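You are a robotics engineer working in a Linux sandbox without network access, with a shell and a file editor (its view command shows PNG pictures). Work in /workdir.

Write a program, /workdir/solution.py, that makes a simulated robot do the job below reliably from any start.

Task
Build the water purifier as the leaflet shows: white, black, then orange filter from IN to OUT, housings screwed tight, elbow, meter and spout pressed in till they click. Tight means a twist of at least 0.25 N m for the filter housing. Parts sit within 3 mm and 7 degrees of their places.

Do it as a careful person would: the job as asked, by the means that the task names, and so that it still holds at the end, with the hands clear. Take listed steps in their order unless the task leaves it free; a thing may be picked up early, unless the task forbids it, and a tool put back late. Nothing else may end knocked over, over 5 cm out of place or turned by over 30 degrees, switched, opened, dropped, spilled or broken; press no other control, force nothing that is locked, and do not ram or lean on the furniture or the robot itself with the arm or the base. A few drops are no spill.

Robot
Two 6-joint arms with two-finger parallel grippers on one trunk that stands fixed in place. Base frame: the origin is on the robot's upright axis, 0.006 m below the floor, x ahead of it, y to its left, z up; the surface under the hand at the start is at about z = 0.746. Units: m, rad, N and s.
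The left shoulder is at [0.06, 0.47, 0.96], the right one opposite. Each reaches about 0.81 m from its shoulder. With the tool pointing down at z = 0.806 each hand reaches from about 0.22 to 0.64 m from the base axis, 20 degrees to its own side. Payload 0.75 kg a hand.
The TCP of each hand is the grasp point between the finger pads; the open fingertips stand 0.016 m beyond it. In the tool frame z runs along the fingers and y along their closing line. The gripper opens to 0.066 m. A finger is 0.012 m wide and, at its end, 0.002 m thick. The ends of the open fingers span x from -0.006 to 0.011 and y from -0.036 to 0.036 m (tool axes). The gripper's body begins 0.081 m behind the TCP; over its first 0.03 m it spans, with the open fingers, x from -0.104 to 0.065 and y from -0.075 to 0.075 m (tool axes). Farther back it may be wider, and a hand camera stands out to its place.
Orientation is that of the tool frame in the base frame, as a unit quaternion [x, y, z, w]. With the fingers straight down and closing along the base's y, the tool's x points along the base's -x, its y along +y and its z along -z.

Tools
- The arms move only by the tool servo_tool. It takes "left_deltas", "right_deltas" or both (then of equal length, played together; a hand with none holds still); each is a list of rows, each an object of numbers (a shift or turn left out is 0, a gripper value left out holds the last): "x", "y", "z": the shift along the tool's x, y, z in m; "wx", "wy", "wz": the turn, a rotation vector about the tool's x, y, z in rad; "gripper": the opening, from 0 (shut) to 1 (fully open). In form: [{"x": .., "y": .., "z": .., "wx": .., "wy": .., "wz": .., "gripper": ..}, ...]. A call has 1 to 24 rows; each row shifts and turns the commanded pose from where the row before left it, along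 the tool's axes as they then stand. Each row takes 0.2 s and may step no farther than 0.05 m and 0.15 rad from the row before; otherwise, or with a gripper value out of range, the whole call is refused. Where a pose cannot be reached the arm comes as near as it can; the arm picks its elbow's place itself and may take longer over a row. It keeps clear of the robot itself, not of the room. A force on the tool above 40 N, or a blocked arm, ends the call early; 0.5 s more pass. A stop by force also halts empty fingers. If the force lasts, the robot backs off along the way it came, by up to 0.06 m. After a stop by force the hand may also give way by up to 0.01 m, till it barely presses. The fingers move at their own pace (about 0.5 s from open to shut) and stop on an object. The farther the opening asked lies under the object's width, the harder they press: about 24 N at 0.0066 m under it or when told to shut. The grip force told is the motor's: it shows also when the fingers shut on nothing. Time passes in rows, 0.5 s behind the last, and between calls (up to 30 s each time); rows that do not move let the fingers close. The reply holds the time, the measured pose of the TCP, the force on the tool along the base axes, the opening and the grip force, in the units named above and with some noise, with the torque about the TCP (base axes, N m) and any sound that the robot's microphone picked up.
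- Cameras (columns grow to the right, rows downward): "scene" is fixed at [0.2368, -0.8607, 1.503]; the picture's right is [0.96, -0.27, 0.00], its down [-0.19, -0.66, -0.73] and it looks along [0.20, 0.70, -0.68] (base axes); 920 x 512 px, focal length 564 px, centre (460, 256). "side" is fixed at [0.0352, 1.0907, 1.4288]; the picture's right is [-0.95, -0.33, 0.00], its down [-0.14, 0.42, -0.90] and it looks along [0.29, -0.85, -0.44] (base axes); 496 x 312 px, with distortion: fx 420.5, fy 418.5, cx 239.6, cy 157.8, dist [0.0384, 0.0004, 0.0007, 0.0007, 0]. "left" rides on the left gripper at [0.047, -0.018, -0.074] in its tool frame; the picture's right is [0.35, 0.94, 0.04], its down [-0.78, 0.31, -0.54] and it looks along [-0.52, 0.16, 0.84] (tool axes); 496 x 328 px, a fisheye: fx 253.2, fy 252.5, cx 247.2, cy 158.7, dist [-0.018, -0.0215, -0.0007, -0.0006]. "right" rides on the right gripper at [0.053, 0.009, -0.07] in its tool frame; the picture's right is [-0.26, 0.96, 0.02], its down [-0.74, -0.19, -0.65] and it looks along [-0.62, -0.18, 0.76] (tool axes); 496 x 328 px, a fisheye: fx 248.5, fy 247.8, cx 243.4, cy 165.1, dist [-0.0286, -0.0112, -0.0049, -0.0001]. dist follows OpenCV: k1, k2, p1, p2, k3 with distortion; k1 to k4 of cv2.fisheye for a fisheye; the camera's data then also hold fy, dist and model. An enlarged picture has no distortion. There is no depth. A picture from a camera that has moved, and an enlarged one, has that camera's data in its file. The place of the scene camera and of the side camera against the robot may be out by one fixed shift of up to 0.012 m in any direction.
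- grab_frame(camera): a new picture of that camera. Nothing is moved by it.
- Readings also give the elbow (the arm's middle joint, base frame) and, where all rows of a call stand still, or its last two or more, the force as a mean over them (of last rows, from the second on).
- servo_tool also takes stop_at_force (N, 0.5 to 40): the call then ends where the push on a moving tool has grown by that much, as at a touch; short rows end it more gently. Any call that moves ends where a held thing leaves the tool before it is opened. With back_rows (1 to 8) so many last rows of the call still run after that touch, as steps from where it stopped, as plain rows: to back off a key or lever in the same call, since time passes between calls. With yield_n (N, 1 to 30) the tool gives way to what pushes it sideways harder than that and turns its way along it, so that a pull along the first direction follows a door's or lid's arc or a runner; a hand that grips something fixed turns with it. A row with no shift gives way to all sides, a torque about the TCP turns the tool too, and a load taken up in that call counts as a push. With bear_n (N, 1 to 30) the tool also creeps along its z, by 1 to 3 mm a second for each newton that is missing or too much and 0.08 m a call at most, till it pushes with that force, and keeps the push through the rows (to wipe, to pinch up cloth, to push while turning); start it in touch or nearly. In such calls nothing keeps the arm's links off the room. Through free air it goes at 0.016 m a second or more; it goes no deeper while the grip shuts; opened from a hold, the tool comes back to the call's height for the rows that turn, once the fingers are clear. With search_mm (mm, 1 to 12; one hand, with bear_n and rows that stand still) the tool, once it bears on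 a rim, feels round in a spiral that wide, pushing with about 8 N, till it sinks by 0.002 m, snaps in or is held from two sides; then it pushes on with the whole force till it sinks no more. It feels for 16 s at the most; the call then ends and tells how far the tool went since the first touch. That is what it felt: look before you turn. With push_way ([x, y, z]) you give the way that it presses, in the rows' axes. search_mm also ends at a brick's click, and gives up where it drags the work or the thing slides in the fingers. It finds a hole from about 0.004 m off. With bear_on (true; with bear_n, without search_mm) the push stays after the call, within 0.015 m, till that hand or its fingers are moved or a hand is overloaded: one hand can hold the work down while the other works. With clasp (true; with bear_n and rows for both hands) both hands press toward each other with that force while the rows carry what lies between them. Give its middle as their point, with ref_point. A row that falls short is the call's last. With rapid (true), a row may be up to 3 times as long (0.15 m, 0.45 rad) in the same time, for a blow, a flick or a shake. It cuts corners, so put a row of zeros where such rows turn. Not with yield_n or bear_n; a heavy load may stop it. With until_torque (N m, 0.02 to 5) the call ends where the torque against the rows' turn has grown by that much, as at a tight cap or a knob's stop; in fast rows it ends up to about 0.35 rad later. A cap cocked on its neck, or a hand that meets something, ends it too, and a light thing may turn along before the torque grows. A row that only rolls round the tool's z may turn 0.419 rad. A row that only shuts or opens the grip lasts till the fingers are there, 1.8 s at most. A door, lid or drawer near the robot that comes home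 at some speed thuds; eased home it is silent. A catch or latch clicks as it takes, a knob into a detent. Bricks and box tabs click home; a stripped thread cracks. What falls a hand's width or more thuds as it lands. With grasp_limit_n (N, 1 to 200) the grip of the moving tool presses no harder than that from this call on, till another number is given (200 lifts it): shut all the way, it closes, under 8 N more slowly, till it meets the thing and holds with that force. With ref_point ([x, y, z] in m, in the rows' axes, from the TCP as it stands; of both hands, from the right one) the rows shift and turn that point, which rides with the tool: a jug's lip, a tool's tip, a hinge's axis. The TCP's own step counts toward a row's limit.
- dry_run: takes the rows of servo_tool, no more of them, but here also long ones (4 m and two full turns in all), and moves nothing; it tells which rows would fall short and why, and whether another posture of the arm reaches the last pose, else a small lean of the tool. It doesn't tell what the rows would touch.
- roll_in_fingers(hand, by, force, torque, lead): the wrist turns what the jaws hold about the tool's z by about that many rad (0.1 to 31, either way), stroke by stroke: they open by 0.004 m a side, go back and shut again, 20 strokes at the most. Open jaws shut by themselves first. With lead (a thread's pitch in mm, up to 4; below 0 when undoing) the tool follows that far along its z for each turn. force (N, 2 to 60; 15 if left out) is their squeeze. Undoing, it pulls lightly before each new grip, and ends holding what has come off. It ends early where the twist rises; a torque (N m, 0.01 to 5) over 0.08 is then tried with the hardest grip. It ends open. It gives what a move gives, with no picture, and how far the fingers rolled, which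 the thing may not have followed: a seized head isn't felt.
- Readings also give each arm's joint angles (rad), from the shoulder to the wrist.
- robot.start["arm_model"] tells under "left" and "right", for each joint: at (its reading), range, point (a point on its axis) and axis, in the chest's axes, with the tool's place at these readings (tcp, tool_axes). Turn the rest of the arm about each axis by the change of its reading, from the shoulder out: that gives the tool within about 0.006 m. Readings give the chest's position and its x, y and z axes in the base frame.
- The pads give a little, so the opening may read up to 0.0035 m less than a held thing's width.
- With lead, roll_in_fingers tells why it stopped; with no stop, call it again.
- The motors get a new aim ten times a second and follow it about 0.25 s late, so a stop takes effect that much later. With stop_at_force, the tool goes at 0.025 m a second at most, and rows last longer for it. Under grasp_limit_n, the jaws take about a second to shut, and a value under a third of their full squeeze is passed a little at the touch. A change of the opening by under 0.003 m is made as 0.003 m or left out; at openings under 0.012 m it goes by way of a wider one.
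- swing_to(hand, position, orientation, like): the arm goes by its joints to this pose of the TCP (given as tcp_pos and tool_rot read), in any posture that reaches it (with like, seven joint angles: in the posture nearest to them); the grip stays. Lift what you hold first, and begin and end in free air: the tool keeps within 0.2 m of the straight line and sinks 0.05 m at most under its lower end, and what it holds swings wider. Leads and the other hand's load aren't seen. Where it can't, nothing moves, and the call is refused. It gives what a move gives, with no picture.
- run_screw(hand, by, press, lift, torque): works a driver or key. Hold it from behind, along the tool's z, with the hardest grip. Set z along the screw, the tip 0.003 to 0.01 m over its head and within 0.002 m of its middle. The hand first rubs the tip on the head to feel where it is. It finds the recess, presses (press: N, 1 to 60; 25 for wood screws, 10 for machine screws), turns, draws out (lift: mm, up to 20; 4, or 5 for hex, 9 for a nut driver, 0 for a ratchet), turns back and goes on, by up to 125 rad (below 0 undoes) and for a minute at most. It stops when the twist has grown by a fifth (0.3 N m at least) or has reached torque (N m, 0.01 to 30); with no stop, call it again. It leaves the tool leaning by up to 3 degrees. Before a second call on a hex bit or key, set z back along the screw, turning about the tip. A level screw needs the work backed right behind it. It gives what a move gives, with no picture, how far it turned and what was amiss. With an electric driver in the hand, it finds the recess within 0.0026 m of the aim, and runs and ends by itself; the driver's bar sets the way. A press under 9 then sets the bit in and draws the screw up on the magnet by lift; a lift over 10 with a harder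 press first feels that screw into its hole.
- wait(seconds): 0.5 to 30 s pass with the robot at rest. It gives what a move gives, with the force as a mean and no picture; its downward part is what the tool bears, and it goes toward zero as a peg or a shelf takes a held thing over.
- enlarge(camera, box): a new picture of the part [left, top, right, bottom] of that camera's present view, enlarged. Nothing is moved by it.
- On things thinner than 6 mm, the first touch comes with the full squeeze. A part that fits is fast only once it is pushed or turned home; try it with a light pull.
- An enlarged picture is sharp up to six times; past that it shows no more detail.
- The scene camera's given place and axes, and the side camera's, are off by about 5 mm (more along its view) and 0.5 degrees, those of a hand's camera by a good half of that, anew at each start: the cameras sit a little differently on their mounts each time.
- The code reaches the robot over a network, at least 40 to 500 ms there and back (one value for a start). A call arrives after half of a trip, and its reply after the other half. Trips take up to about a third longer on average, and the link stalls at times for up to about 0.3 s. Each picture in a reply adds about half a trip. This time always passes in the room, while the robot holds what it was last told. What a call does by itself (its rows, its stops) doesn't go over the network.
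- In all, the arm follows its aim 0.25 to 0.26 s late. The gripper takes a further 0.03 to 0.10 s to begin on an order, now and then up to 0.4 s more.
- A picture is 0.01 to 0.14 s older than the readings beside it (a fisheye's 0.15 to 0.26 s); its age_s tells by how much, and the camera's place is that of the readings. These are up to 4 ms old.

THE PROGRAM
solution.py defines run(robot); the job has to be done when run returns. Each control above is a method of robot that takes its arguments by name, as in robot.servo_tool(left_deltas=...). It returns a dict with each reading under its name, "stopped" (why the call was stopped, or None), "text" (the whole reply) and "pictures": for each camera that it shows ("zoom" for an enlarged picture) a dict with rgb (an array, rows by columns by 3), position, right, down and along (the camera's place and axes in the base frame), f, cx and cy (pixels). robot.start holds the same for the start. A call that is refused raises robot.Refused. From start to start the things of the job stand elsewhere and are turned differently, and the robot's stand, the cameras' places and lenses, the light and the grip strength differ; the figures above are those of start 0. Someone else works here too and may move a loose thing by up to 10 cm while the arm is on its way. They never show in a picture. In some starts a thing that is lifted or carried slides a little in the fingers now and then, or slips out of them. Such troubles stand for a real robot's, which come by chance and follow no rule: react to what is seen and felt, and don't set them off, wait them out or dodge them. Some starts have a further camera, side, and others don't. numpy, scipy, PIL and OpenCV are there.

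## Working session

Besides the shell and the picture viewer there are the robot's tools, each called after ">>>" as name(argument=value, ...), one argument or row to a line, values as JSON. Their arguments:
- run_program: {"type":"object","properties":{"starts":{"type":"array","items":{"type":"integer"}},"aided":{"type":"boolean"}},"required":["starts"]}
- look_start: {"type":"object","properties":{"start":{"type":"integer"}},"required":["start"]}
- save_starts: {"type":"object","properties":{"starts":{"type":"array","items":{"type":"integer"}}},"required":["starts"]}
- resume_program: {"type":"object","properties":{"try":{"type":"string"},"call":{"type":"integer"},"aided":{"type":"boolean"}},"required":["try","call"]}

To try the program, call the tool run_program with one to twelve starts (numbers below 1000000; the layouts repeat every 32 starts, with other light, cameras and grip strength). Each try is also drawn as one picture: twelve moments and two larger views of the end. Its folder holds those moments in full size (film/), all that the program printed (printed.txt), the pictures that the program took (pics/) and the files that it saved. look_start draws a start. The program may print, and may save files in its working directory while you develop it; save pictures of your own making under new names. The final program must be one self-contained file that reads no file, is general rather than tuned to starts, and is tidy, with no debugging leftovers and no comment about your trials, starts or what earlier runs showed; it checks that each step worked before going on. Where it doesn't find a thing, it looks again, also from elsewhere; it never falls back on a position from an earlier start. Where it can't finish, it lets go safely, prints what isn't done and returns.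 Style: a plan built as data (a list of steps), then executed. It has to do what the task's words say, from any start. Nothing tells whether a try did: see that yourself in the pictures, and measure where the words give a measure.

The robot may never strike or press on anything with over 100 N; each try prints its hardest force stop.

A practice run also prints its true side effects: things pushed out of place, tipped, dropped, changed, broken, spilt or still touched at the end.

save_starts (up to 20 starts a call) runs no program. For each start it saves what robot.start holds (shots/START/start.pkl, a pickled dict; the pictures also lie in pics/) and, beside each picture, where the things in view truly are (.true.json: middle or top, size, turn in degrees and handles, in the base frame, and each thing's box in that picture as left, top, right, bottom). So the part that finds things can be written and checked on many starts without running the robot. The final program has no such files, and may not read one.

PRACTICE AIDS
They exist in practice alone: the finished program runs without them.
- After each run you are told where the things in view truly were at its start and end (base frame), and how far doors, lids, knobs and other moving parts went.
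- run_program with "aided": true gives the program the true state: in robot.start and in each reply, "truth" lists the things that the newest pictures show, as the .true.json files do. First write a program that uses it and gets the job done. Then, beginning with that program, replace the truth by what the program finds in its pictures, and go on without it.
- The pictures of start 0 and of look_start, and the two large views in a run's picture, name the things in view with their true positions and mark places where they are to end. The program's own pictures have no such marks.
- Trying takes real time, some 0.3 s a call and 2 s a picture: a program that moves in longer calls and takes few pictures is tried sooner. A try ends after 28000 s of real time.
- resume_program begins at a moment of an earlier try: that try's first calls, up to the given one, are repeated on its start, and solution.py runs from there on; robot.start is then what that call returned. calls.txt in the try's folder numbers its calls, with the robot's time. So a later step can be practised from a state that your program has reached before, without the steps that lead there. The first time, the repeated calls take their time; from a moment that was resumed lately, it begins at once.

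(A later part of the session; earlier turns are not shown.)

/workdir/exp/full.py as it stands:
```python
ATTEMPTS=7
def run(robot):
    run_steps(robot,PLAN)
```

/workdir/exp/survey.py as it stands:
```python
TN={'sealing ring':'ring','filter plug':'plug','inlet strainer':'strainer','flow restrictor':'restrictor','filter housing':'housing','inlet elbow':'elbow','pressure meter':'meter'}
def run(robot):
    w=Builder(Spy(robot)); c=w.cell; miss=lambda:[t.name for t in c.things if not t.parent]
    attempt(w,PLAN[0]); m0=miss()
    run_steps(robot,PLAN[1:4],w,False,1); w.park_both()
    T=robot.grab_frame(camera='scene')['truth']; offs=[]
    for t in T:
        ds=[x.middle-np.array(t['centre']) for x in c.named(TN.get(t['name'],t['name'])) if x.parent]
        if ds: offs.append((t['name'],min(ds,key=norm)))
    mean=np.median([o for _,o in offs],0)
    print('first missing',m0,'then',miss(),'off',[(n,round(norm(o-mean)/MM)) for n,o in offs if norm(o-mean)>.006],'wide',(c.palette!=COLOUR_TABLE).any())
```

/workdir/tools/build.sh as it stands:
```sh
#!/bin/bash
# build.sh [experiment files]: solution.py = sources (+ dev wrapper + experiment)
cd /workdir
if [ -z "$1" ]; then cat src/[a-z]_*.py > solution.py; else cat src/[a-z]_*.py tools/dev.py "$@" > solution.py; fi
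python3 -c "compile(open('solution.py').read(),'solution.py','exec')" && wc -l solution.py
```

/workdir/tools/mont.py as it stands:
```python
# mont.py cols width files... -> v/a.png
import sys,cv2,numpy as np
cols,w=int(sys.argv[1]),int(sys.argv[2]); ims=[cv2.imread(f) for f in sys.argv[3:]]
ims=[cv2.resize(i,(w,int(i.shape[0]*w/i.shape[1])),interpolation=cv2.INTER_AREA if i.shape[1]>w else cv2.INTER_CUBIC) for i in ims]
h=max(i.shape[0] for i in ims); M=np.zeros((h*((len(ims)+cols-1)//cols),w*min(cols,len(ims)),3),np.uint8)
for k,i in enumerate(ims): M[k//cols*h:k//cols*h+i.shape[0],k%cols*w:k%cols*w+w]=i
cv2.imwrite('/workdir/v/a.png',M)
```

>>> run_program(
  starts=[209,300,301,302,303,304,305,306,307,308],
  aided=true,
)

```text
start 209: the program ran to its end; ended at 132 s after 91 calls; force stops 0; side effects: none; picture: runs/054_start209/film.png
truly, at the start (base frame, m): sealing ring middle [0.302, 0.032, 0.765], turned 92.0 degrees; white filter middle [0.49, -0.312, 0.796], turned -152.0 degrees; filter plug middle [0.58, -0.004, 0.757], turned -150.0 degrees; sealing ring middle [0.305, -0.061, 0.765], turned 91.0 degrees; black filter middle [0.61, -0.146, 0.796], turned 97.0 degrees; filter plug middle [0.492, 0.119, 0.757], turned 13.0 degrees; sealing ring middle [0.31, -0.151, 0.765], turned -88.0 degrees; orange filter middle [0.324, -0.296, 0.796], turned 116.0 degrees; filter plug middle [0.443, -0.305, 0.757], turned -17.0 degrees; inlet strainer middle [0.579, -0.327, 0.758], turned 74.0 degrees; flow restrictor middle [0.373, -0.14, 0.758], turned 43.0 degrees; filter housing middle [0.595, 0.115, 0.778], turned 63.0 degrees; filter housing middle [0.61, 0.269, 0.778], turned -21.0 degrees; filter housing middle [0.498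, 0.353, 0.778], turned 84.0 degrees; inlet elbow middle [0.438, 0.183, 0.758], turned -95.0 degrees; pressure meter middle [0.369, 0.406, 0.77], turned 81.0 degrees
truly, at the end (base frame, m): sealing ring middle [0.302, 0.032, 0.765], turned 92.0 degrees; white filter middle [0.49, -0.312, 0.796], turned -152.0 degrees; filter plug middle [0.58, -0.004, 0.757], turned -150.0 degrees; sealing ring middle [0.305, -0.061, 0.765], turned 91.0 degrees; black filter middle [0.61, -0.146, 0.796], turned 97.0 degrees; filter plug middle [0.492, 0.119, 0.757], turned 13.0 degrees; sealing ring middle [0.31, -0.151, 0.765], turned -88.0 degrees; orange filter middle [0.324, -0.296, 0.796], turned 116.0 degrees; filter plug middle [0.443, -0.305, 0.757], turned -17.0 degrees; inlet strainer middle [0.579, -0.327, 0.758], turned 74.0 degrees; flow restrictor middle [0.373, -0.14, 0.758], turned 43.0 degrees; filter housing middle [0.595, 0.115, 0.778], turned 63.0 degrees; filter housing middle [0.61, 0.269, 0.778], turned -21.0 degrees; filter housing middle [0.498, 0.353, 0.778], turned 84.0 degrees; inlet elbow middle [0.438, 0.183, 0.758], turned -95.0 degrees; pressure meter middle [0.369, 0.406, 0.77], turned 81.0 degrees
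DONE 
calls 89 pics 53 sim 126s cpu 14s mem 295MB
first missing [] then [] off [] wide False

start 300: the program ran to its end; ended at 140 s after 99 calls; force stops 0; side effects: none; picture: runs/054_start300/film.png
truly, at the start (base frame, m): sealing ring middle [0.338, -0.015, 0.766], turned -101.0 degrees; white filter middle [0.36, -0.443, 0.797], turned -95.0 degrees; filter plug middle [0.418, 0.289, 0.758], turned -72.0 degrees; sealing ring middle [0.324, -0.101, 0.766], turned -99.0 degrees; black filter middle [0.34, -0.365, 0.797], turned -5.0 degrees; filter plug middle [0.616, -0.177, 0.758], turned 133.0 degrees; sealing ring middle [0.306, -0.192, 0.766], turned 98.0 degrees; orange filter middle [0.615, -0.33, 0.797], turned -100.0 degrees; filter plug middle [0.533, -0.515, 0.758], turned 177.0 degrees; inlet strainer middle [0.494, -0.456, 0.758], turned 137.0 degrees; flow restrictor middle [0.267, -0.318, 0.758], turned -134.0 degrees; filter housing middle [0.612, 0.084, 0.779], turned 97.0 degrees; filter housing middle [0.299, 0.267, 0.779], turned -94.0 degrees; filter housing middle [0.529, 0.378, 0.779], turned 43.0 degrees; inlet elbow middle [0.359, 0.341, 0.759], turned -134.0 degrees; pressure meter middle [0.327, 0.081, 0.77], turned 107.0 degrees
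truly, at the end (base frame, m): sealing ring middle [0.338, -0.015, 0.766], turned -101.0 degrees; white filter middle [0.36, -0.443, 0.797], turned -95.0 degrees; filter plug middle [0.418, 0.289, 0.758], turned -72.0 degrees; sealing ring middle [0.324, -0.101, 0.766], turned -99.0 degrees; black filter middle [0.34, -0.365, 0.797], turned -5.0 degrees; filter plug middle [0.616, -0.177, 0.758], turned 133.0 degrees; sealing ring middle [0.306, -0.192, 0.766], turned 98.0 degrees; orange filter middle [0.615, -0.33, 0.797], turned -100.0 degrees; filter plug middle [0.533, -0.515, 0.758], turned 177.0 degrees; inlet strainer middle [0.494, -0.456, 0.758], turned 137.0 degrees; flow restrictor middle [0.267, -0.318, 0.758], turned -134.0 degrees; filter housing middle [0.612, 0.084, 0.779], turned 97.0 degrees; filter housing middle [0.299, 0.267, 0.779], turned -94.0 degrees; filter housing middle [0.529, 0.378, 0.779], turned 43.0 degrees; inlet elbow middle [0.359, 0.341, 0.759], turned -134.0 degrees; pressure meter middle [0.327, 0.081, 0.77], turned 107.0 degrees
DONE 
calls 96 pics 61 sim 132s cpu 15s mem 318MB
first missing [] then [] off [] wide False

start 301: the program ran to its end; ended at 134 s after 98 calls; force stops 0; side effects: none; picture: runs/054_start301/film.png
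truly, at the start (base frame, m): sealing ring middle [0.338, 0.031, 0.757], turned -91.0 degrees; white filter middle [0.579, -0.346, 0.788], turned 134.0 degrees; filter plug middle [0.31, -0.32, 0.749], turned -80.0 degrees; sealing ring middle [0.334, -0.059, 0.757], turned 88.0 degrees; black filter middle [0.532, -0.429, 0.788], turned -44.0 degrees; filter plug middle [0.496, -0.501, 0.749], turned 72.0 degrees; sealing ring middle [0.331, -0.155, 0.757], turned 68.0 degrees; orange filter middle [0.564, -0.125, 0.788], turned 36.0 degrees; filter plug middle [0.469, 0.237, 0.749], turned 69.0 degrees; inlet strainer middle [0.38, -0.33, 0.75], turned 66.0 degrees; flow restrictor middle [0.392, -0.212, 0.75], turned 172.0 degrees; filter housing middle [0.581, -0.013, 0.77], turned -94.0 degrees; filter housing middle [0.576, 0.207, 0.77], turned -99.0 degrees; filter housing middle [0.452, 0.364, 0.77], turned 69.0 degrees; inlet elbow middle [0.448, 0.148, 0.75], turned -88.0 degrees; pressure meter middle [0.615, 0.323, 0.762], turned -8.0 degrees
truly, at the end (base frame, m): sealing ring middle [0.338, 0.031, 0.757], turned -91.0 degrees; white filter middle [0.579, -0.346, 0.788], turned 134.0 degrees; filter plug middle [0.31, -0.32, 0.749], turned -80.0 degrees; sealing ring middle [0.334, -0.059, 0.757], turned 88.0 degrees; black filter middle [0.532, -0.429, 0.788], turned -44.0 degrees; filter plug middle [0.496, -0.501, 0.749], turned 72.0 degrees; sealing ring middle [0.331, -0.155, 0.757], turned 68.0 degrees; orange filter middle [0.564, -0.125, 0.788], turned 36.0 degrees; filter plug middle [0.469, 0.237, 0.749], turned 69.0 degrees; inlet strainer middle [0.38, -0.33, 0.75], turned 66.0 degrees; flow restrictor middle [0.392, -0.212, 0.75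], turned 172.0 degrees; filter housing middle [0.581, -0.013, 0.77], turned -94.0 degrees; filter housing middle [0.576, 0.207, 0.77], turned -99.0 degrees; filter housing middle [0.452, 0.364, 0.77], turned 69.0 degrees; inlet elbow middle [0.448, 0.148, 0.75], turned -88.0 degrees; pressure meter middle [0.615, 0.323, 0.762], turned -8.0 degrees
DONE 
calls 96 pics 60 sim 128s cpu 14s mem 301MB
first missing [] then [] off [] wide False

start 302: the program ran to its end; ended at 253 s after 165 calls; force stops 0; side effects: none; picture: runs/054_start302/film.png
truly, at the start (base frame, m): sealing ring middle [0.371, 0.017, 0.757], turned 91.0 degrees; white filter middle [0.521, -0.288, 0.788], turned 20.0 degrees; filter plug middle [0.597, 0.156, 0.749], turned 140.0 degrees; sealing ring middle [0.372, -0.073, 0.757], turned 91.0 degrees; black filter middle [0.428, -0.336, 0.788], turned 105.0 degrees; filter plug middle [0.42, -0.467, 0.749], turned 90.0 degrees; sealing ring middle [0.373, -0.163, 0.757], turned 91.0 degrees; orange filter middle [0.568, -0.446, 0.788], turned -40.0 degrees; filter plug middle [0.732, -0.366, 0.749], turned 34.0 degrees; flow restrictor middle [0.479, -0.396, 0.749], turned 101.0 degrees; filter housing middle [0.558, 0.094, 0.77], turned -6.0 degrees; filter housing middle [0.46, 0.432, 0.77], turned 179.0 degrees; filter housing middle [0.587, 0.282, 0.77], turned -122.0 degrees; inlet elbow middle [0.502, 0.285, 0.75], turned -27.0 degrees; pressure meter middle [0.47, 0.164, 0.761], turned 134.0 degrees; outlet spout middle [0.342, 0.161, 0.804], turned -92.0 degrees
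truly, at the end (base frame, m): sealing ring middle [0.371, 0.017, 0.757], turned 91.0 degrees; white filter middle [0.521, -0.288, 0.788], turned 20.0 degrees; filter plug middle [0.597, 0.156, 0.749], turned 140.0 degrees; sealing ring middle [0.372, -0.073, 0.757], turned 91.0 degrees; black filter middle [0.428, -0.336, 0.788], turned 105.0 degrees; filter plug middle [0.42, -0.467, 0.749], turned 90.0 degrees; sealing ring middle [0.373, -0.163, 0.757], turned 91.0 degrees; orange filter middle [0.568, -0.446, 0.788], turned -40.0 degrees; filter plug middle [0.732, -0.366, 0.749], turned 34.0 degrees; flow restrictor middle [0.479, -0.396, 0.749], turned 101.0 degrees; filter housing middle [0.558, 0.094, 0.77], turned -6.0 degrees; filter housing middle [0.46, 0.432, 0.77], turned 179.0 degrees; filter housing middle [0.587, 0.282, 0.77], turned -122.0 degrees; inlet elbow middle [0.502, 0.285, 0.75], turned -27.0 degrees; pressure meter middle [0.47, 0.164, 0.761], turned 134.0 degrees; outlet spout middle [0.342, 0.161, 0.804], turned -92.0 degrees
DONE 
calls 163 pics 116 sim 244s cpu 47s mem 419MB
first missing ['plug'] then [] off [] wide False

start 303: the program ran to its end; ended at 121 s after 86 calls; force stops 0; side effects: none; picture: runs/054_start303/film.png
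truly, at the start (base frame, m): sealing ring middle [0.299, 0.082, 0.751], turned -100.0 degrees; white filter middle [0.614, -0.364, 0.782], turned 16.0 degrees; filter plug middle [0.562, -0.014, 0.743], turned 115.0 degrees; sealing ring middle [0.282, -0.002, 0.751], turned -106.0 degrees; black filter middle [0.411, -0.435, 0.782], turned 148.0 degrees; filter plug middle [0.294, -0.178, 0.743], turned -138.0 degrees; sealing ring middle [0.264, -0.094, 0.751], turned 77.0 degrees; orange filter middle [0.409, -0.208, 0.782], turned 20.0 degrees; filter plug middle [0.264, -0.249, 0.743], turned -16.0 degrees; inlet strainer middle [0.307, -0.287, 0.743], turned 21.0 degrees; flow restrictor middle [0.595, 0.371, 0.743], turned 39.0 degrees; filter housing middle [0.498, 0.245, 0.764], turned -74.0 degrees; filter housing middle [0.431, 0.496, 0.764], turned -166.0 degrees; filter housing middle [0.704, 0.432, 0.764], turned 5.0 degrees; inlet elbow middle [0.347, 0.374, 0.744], turned -161.0 degrees; pressure meter middle [0.693, 0.282, 0.755], turned -85.0 degrees
truly, at the end (base frame, m): sealing ring middle [0.299, 0.082, 0.751], turned -100.0 degrees; white filter middle [0.614, -0.364, 0.782], turned 16.0 degrees; filter plug middle [0.562, -0.014, 0.743], turned 115.0 degrees; sealing ring middle [0.282, -0.002, 0.751], turned -106.0 degrees; black filter middle [0.411, -0.435, 0.782], turned 148.0 degrees; filter plug middle [0.294, -0.178, 0.743], turned -138.0 degrees; sealing ring middle [0.264, -0.094, 0.751], turned 77.0 degrees; orange filter middle [0.409, -0.208, 0.782], turned 20.0 degrees; filter plug middle [0.264, -0.249, 0.743], turned -16.0 degrees; inlet strainer middle [0.307, -0.287, 0.743], turned 21.0 degrees; flow restrictor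 middle [0.595, 0.371, 0.743], turned 39.0 degrees; filter housing middle [0.498, 0.245, 0.764], turned -74.0 degrees; filter housing middle [0.431, 0.496, 0.764], turned -166.0 degrees; filter housing middle [0.704, 0.432, 0.764], turned 5.0 degrees; inlet elbow middle [0.347, 0.374, 0.744], turned -161.0 degrees; pressure meter middle [0.693, 0.282, 0.755], turned -85.0 degrees
DONE 
calls 84 pics 48 sim 115s cpu 13s mem 278MB
first missing [] then [] off [] wide False

start 304: the program ran to its end; ended at 115 s after 103 calls; force stops 0; side effects: none; picture: runs/054_start304/film.png
truly, at the start (base frame, m): sealing ring middle [0.354, 0.048, 0.761], turned 97.0 degrees; white filter middle [0.345, -0.247, 0.792], turned 2.0 degrees; filter plug middle [0.556, -0.216, 0.753], turned -106.0 degrees; sealing ring middle [0.365, -0.041, 0.761], turned -61.0 degrees; black filter middle [0.6, -0.115, 0.792], turned -17.0 degrees; filter plug middle [0.625, -0.362, 0.753], turned -139.0 degrees; sealing ring middle [0.373, -0.131, 0.761], turned 93.0 degrees; orange filter middle [0.378, -0.466, 0.792], turned -57.0 degrees; filter plug middle [0.605, -0.039, 0.753], turned -19.0 degrees; inlet strainer middle [0.487, -0.379, 0.753], turned 117.0 degrees; flow restrictor middle [0.519, -0.332, 0.753], turned 114.0 degrees; filter housing middle [0.478, 0.19, 0.774], turned 22.0 degrees; filter housing middle [0.629, 0.353, 0.774], turned -32.0 degrees; filter housing middle [0.467, 0.455, 0.774], turned 6.0 degrees; inlet elbow middle [0.465, 0.344, 0.754], turned 20.0 degrees; pressure meter middle [0.274, 0.366, 0.765], turned -126.0 degrees
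truly, at the end (base frame, m): sealing ring middle [0.354, 0.048, 0.761], turned 97.0 degrees; white filter middle [0.345, -0.247, 0.792], turned 2.0 degrees; filter plug middle [0.556, -0.216, 0.753], turned -106.0 degrees; sealing ring middle [0.365, -0.041, 0.761], turned -61.0 degrees; black filter middle [0.6, -0.115, 0.792], turned -17.0 degrees; filter plug middle [0.625, -0.362, 0.753], turned -139.0 degrees; sealing ring middle [0.373, -0.131, 0.761], turned 93.0 degrees; orange filter middle [0.378, -0.466, 0.792], turned -57.0 degrees; filter plug middle [0.605, -0.039, 0.753], turned -19.0 degrees; inlet strainer middle [0.487, -0.379, 0.753], turned 117.0 degrees; flow restrictor middle [0.519, -0.332, 0.753], turned 114.0 degrees; filter housing middle [0.478, 0.19, 0.774], turned 22.0 degrees; filter housing middle [0.629, 0.353, 0.774], turned -32.0 degrees; filter housing middle [0.467, 0.455, 0.774], turned 6.0 degrees; inlet elbow middle [0.465, 0.344, 0.754], turned 20.0 degrees; pressure meter middle [0.274, 0.366, 0.765], turned -126.0 degrees
DONE 
calls 101 pics 66 sim 109s cpu 14s mem 279MB
first missing ['plug'] then [] off [] wide False

start 305: the program ran to its end; ended at 156 s after 87 calls; force stops 0; side effects: none; picture: runs/054_start305/film.png
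truly, at the start (base frame, m): sealing ring middle [0.302, 0.032, 0.765], turned 92.0 degrees; white filter middle [0.49, -0.312, 0.796], turned -152.0 degrees; filter plug middle [0.58, -0.004, 0.757], turned -150.0 degrees; sealing ring middle [0.305, -0.061, 0.765], turned 91.0 degrees; black filter middle [0.61, -0.146, 0.796], turned 97.0 degrees; filter plug middle [0.492, 0.119, 0.757], turned 13.0 degrees; sealing ring middle [0.31, -0.151, 0.765], turned -88.0 degrees; orange filter middle [0.324, -0.296, 0.796], turned 116.0 degrees; filter plug middle [0.443, -0.305, 0.757], turned -17.0 degrees; inlet strainer middle [0.579, -0.327, 0.758], turned 74.0 degrees; flow restrictor middle [0.373, -0.14, 0.758], turned 43.0 degrees; filter housing middle [0.595, 0.115, 0.778], turned 63.0 degrees; filter housing middle [0.61, 0.269, 0.778], turned -21.0 degrees; filter housing middle [0.498, 0.353, 0.778], turned 84.0 degrees; inlet elbow middle [0.438, 0.183, 0.758], turned -95.0 degrees; pressure meter middle [0.369, 0.406, 0.77], turned 81.0 degrees
truly, at the end (base frame, m): sealing ring middle [0.302, 0.032, 0.765], turned 92.0 degrees; white filter middle [0.49, -0.312, 0.796], turned -152.0 degrees; filter plug middle [0.58, -0.004, 0.757], turned -150.0 degrees; sealing ring middle [0.305, -0.061, 0.765], turned 91.0 degrees; black filter middle [0.61, -0.146, 0.796], turned 97.0 degrees; filter plug middle [0.492, 0.119, 0.757], turned 13.0 degrees; sealing ring middle [0.31, -0.151, 0.765], turned -88.0 degrees; orange filter middle [0.324, -0.296, 0.796], turned 116.0 degrees; filter plug middle [0.443, -0.305, 0.757], turned -17.0 degrees; inlet strainer middle [0.579, -0.327, 0.758], turned 74.0 degrees; flow restrictor middle [0.373, -0.14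, 0.758], turned 43.0 degrees; filter housing middle [0.595, 0.115, 0.778], turned 63.0 degrees; filter housing middle [0.61, 0.269, 0.778], turned -21.0 degrees; filter housing middle [0.498, 0.353, 0.778], turned 84.0 degrees; inlet elbow middle [0.438, 0.183, 0.758], turned -95.0 degrees; pressure meter middle [0.369, 0.406, 0.77], turned 81.0 degrees
DONE 
calls 84 pics 49 sim 147s cpu 14s mem 293MB
first missing [] then [] off [] wide False

start 306: the program ran to its end; ended at 115 s after 89 calls; force stops 0; side effects: none; picture: runs/054_start306/film.png
truly, at the start (base frame, m): sealing ring middle [0.362, -0.056, 0.758], turned 81.0 degrees; white filter middle [0.499, -0.304, 0.789], turned 64.0 degrees; filter plug middle [0.607, -0.15, 0.75], turned 36.0 degrees; sealing ring middle [0.344, -0.148, 0.758], turned 78.0 degrees; black filter middle [0.339, -0.426, 0.789], turned -169.0 degrees; filter plug middle [0.5, -0.477, 0.75], turned -167.0 degrees; sealing ring middle [0.323, -0.232, 0.758], turned 77.0 degrees; orange filter middle [0.601, -0.496, 0.789], turned -92.0 degrees; filter plug middle [0.612, -0.301, 0.75], turned 155.0 degrees; inlet strainer middle [0.333, 0.37, 0.751], turned 91.0 degrees; flow restrictor middle [0.443, -0.29, 0.751], turned 139.0 degrees; filter housing middle [0.642, 0.121, 0.771], turned 32.0 degrees; filter housing middle [0.711, 0.368, 0.771], turned 38.0 degrees; filter housing middle [0.525, 0.157, 0.771], turned -121.0 degrees; inlet elbow middle [0.375, 0.143, 0.751], turned 134.0 degrees; pressure meter middle [0.605, 0.314, 0.763], turned -7.0 degrees
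truly, at the end (base frame, m): sealing ring middle [0.362, -0.056, 0.758], turned 81.0 degrees; white filter middle [0.499, -0.304, 0.789], turned 64.0 degrees; filter plug middle [0.607, -0.15, 0.75], turned 36.0 degrees; sealing ring middle [0.344, -0.148, 0.758], turned 78.0 degrees; black filter middle [0.339, -0.426, 0.789], turned -169.0 degrees; filter plug middle [0.5, -0.477, 0.75], turned -167.0 degrees; sealing ring middle [0.323, -0.232, 0.758], turned 77.0 degrees; orange filter middle [0.601, -0.496, 0.789], turned -92.0 degrees; filter plug middle [0.612, -0.301, 0.75], turned 155.0 degrees; inlet strainer middle [0.333, 0.37, 0.751], turned 91.0 degrees; flow restrictor middle [0.443, -0.29, 0.751], turned 139.0 degrees; filter housing middle [0.642, 0.121, 0.771], turned 32.0 degrees; filter housing middle [0.711, 0.368, 0.771], turned 38.0 degrees; filter housing middle [0.525, 0.157, 0.771], turned -121.0 degrees; inlet elbow middle [0.375, 0.143, 0.751], turned 134.0 degrees; pressure meter middle [0.605, 0.314, 0.763], turned -7.0 degrees
DONE 
calls 86 pics 50 sim 108s cpu 13s mem 289MB
first missing [] then [] off [] wide False

start 307: the program ran to its end; ended at 141 s after 100 calls; force stops 0; side effects: none; picture: runs/054_start307/film.png
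truly, at the start (base frame, m): sealing ring middle [0.357, -0.04, 0.763], turned -69.0 degrees; white filter middle [0.664, -0.489, 0.794], turned 132.0 degrees; filter plug middle [0.414, -0.088, 0.755], turned 174.0 degrees; sealing ring middle [0.352, -0.132, 0.763], turned -95.0 degrees; black filter middle [0.62, -0.322, 0.794], turned -152.0 degrees; filter plug middle [0.603, -0.168, 0.755], turned -136.0 degrees; sealing ring middle [0.348, -0.223, 0.763], turned 86.0 degrees; orange filter middle [0.408, -0.454, 0.794], turned -108.0 degrees; filter plug middle [0.445, -0.527, 0.755], turned -63.0 degrees; inlet strainer middle [0.487, -0.381, 0.756], turned 95.0 degrees; flow restrictor middle [0.561, -0.613, 0.756], turned -18.0 degrees; filter housing middle [0.395, 0.369, 0.776], turned -156.0 degrees; filter housing middle [0.614, 0.104, 0.776], turned 54.0 degrees; filter housing middle [0.503, 0.144, 0.776], turned 103.0 degrees; inlet elbow middle [0.555, 0.255, 0.756], turned -108.0 degrees; pressure meter middle [0.395, 0.167, 0.774], turned 92.0 degrees
truly, at the end (base frame, m): sealing ring middle [0.357, -0.04, 0.763], turned -69.0 degrees; white filter middle [0.664, -0.489, 0.794], turned 132.0 degrees; filter plug middle [0.414, -0.088, 0.755], turned 174.0 degrees; sealing ring middle [0.352, -0.132, 0.763], turned -95.0 degrees; black filter middle [0.62, -0.322, 0.794], turned -152.0 degrees; filter plug middle [0.603, -0.168, 0.755], turned -136.0 degrees; sealing ring middle [0.348, -0.223, 0.763], turned 86.0 degrees; orange filter middle [0.408, -0.454, 0.794], turned -108.0 degrees; filter plug middle [0.445, -0.527, 0.755], turned -63.0 degrees; inlet strainer middle [0.487, -0.381, 0.756], turned 95.0 degrees; flow restrictor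 middle [0.561, -0.613, 0.756], turned -18.0 degrees; filter housing middle [0.395, 0.369, 0.776], turned -156.0 degrees; filter housing middle [0.614, 0.104, 0.776], turned 54.0 degrees; filter housing middle [0.503, 0.144, 0.776], turned 103.0 degrees; inlet elbow middle [0.555, 0.255, 0.756], turned -108.0 degrees; pressure meter middle [0.395, 0.167, 0.774], turned 92.0 degrees
DONE 
calls 97 pics 62 sim 132s cpu 14s mem 272MB
first missing [] then [] off [('pressure meter', 15)] wide False

start 308: the program ran to its end; ended at 125 s after 90 calls; force stops 0; side effects: none; picture: runs/054_start308/film.png
truly, at the start (base frame, m): sealing ring middle [0.33, 0.11, 0.758], turned 95.0 degrees; white filter middle [0.565, -0.193, 0.789], turned 88.0 degrees; filter plug middle [0.591, 0.014, 0.75], turned 24.0 degrees; sealing ring middle [0.343, 0.021, 0.758], turned 103.0 degrees; black filter middle [0.633, -0.121, 0.789], turned 38.0 degrees; filter plug middle [0.617, 0.113, 0.75], turned -27.0 degrees; sealing ring middle [0.356, -0.067, 0.758], turned -78.0 degrees; orange filter middle [0.585, -0.306, 0.789], turned 113.0 degrees; filter plug middle [0.7, -0.242, 0.75], turned -13.0 degrees; inlet strainer middle [0.452, -0.215, 0.75], turned 120.0 degrees; flow restrictor middle [0.407, -0.441, 0.75], turned 84.0 degrees; filter housing middle [0.368, 0.455, 0.771], turned 97.0 degrees; filter housing middle [0.531, 0.231, 0.771], turned 25.0 degrees; filter housing middle [0.42, 0.3, 0.771], turned -131.0 degrees; inlet elbow middle [0.582, 0.496, 0.751], turned 175.0 degrees; pressure meter middle [0.601, 0.339, 0.762], turned 20.0 degrees
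truly, at the end (base frame, m): sealing ring middle [0.33, 0.11, 0.758], turned 95.0 degrees; white filter middle [0.565, -0.193, 0.789], turned 88.0 degrees; filter plug middle [0.591, 0.014, 0.75], turned 24.0 degrees; sealing ring middle [0.343, 0.021, 0.758], turned 103.0 degrees; black filter middle [0.633, -0.121, 0.789], turned 38.0 degrees; filter plug middle [0.617, 0.113, 0.75], turned -27.0 degrees; sealing ring middle [0.356, -0.067, 0.758], turned -78.0 degrees; orange filter middle [0.585, -0.306, 0.789], turned 113.0 degrees; filter plug middle [0.7, -0.242, 0.75], turned -13.0 degrees; inlet strainer middle [0.452, -0.215, 0.75], turned 120.0 degrees; flow restrictor middle [0.407, -0.441, 0.75], turned 84.0 degrees; filter housing middle [0.368, 0.455, 0.771], turned 97.0 degrees; filter housing middle [0.531, 0.231, 0.771], turned 25.0 degrees; filter housing middle [0.42, 0.3, 0.771], turned -131.0 degrees; inlet elbow middle [0.582, 0.496, 0.751], turned 175.0 degrees; pressure meter middle [0.601, 0.339, 0.762], turned 20.0 degrees
DONE 
calls 88 pics 51 sim 120s cpu 14s mem 291MB
first missing [] then [] off [] wide False
```

```bash
cd /workdir && for s in 302 304; do grep "search.*plug" runs/054_start$s/log.txt | awk '{printf "%s:%s:%s ", $1,$4,$6}'; echo; done; python3 tools/mont.py 2 800 runs/054_start302/film/11*.png runs/054_start304/film/11*.png
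```

```text
37:scene:2/3 52:side:0/1 64:left:0/1 67:left:0/1 70:left:0/1 74:left:0/1 90:right:0/1 95:right:0/1 98:right:0/1 101:right:0/1 112:scene:0/1 127:side:0/1 136:left:0/1 140:left:0/1 145:left:0/1 150:left:0/1 159:right:0/1 163:right:1/1 
34:scene:2/3 53:side:0/1 66:left:1/1 
```

View /workdir/v/a.png

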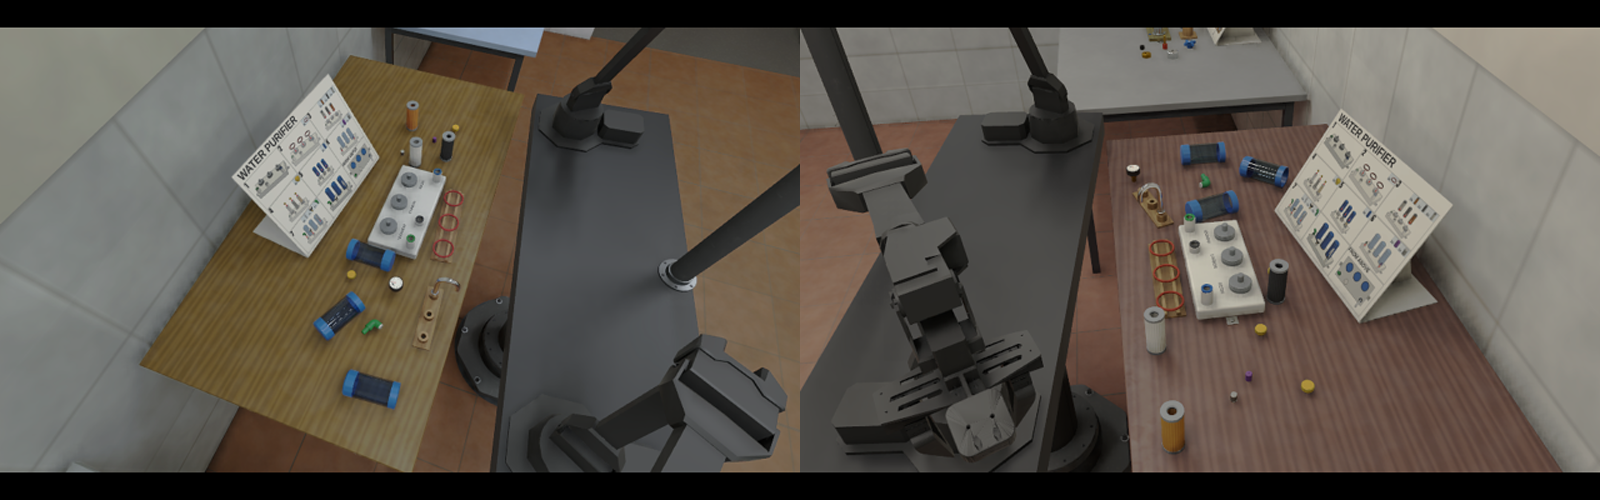

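```bash
cd /workdir && echo "COLOUR_TABLE[COLOUR_NAMES.index('red'),:4]=(0.72,-0.18,0.24,0.17)" > exp/narrow.py && tools/build.sh exp/full.py exp/survey.py exp/narrow.py
```

```text
3010 solution.py
```

>>> run_program(
  starts=[209],
  aided=true,
)

```text
start 209: the program ran to its end; ended at 178 s after 145 calls; force stops 0; side effects: none; picture: runs/055_start209/film.png
truly, at the start (base frame, m): sealing ring middle [0.302, 0.032, 0.765], turned 92.0 degrees; white filter middle [0.49, -0.312, 0.796], turned -152.0 degrees; filter plug middle [0.58, -0.004, 0.757], turned -150.0 degrees; sealing ring middle [0.305, -0.061, 0.765], turned 91.0 degrees; black filter middle [0.61, -0.146, 0.796], turned 97.0 degrees; filter plug middle [0.492, 0.119, 0.757], turned 13.0 degrees; sealing ring middle [0.31, -0.151, 0.765], turned -88.0 degrees; orange filter middle [0.324, -0.296, 0.796], turned 116.0 degrees; filter plug middle [0.443, -0.305, 0.757], turned -17.0 degrees; inlet strainer middle [0.579, -0.327, 0.758], turned 74.0 degrees; flow restrictor middle [0.373, -0.14, 0.758], turned 43.0 degrees; filter housing middle [0.595, 0.115, 0.778], turned 63.0 degrees; filter housing middle [0.61, 0.269, 0.778], turned -21.0 degrees; filter housing middle [0.498, 0.353, 0.778], turned 84.0 degrees; inlet elbow middle [0.438, 0.183, 0.758], turned -95.0 degrees; pressure meter middle [0.369, 0.406, 0.77], turned 81.0 degrees
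truly, at the end (base frame, m): sealing ring middle [0.302, 0.032, 0.765], turned 92.0 degrees; white filter middle [0.49, -0.312, 0.796], turned -152.0 degrees; filter plug middle [0.58, -0.004, 0.757], turned -150.0 degrees; sealing ring middle [0.305, -0.061, 0.765], turned 91.0 degrees; black filter middle [0.61, -0.146, 0.796], turned 97.0 degrees; filter plug middle [0.492, 0.119, 0.757], turned 13.0 degrees; sealing ring middle [0.31, -0.151, 0.765], turned -88.0 degrees; orange filter middle [0.324, -0.296, 0.796], turned 116.0 degrees; filter plug middle [0.443, -0.305, 0.757], turned -17.0 degrees; inlet strainer middle [0.579, -0.327, 0.758], turned 74.0 degrees; flow restrictor middle [0.373, -0.14, 0.758], turned 43.0 degrees; filter housing middle [0.595, 0.115, 0.778], turned 63.0 degrees; filter housing middle [0.61, 0.269, 0.778], turned -21.0 degrees; filter housing middle [0.498, 0.353, 0.778], turned 84.0 degrees; inlet elbow middle [0.438, 0.183, 0.758], turned -95.0 degrees; pressure meter middle [0.369, 0.406, 0.77], turned 81.0 degrees
DONE 
calls 144 pics 88 sim 177s cpu 15s mem 294MB
first missing ['rack', 'ring', 'ring', 'ring'] then [] off [] wide True
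```

```bash
cd /workdir && tools/build.sh && python tools/unused.py; awk 'length>120' solution.py; cp solution.py clean_056.py
```

```text
2841 solution.py
never loaded: ['run']
```

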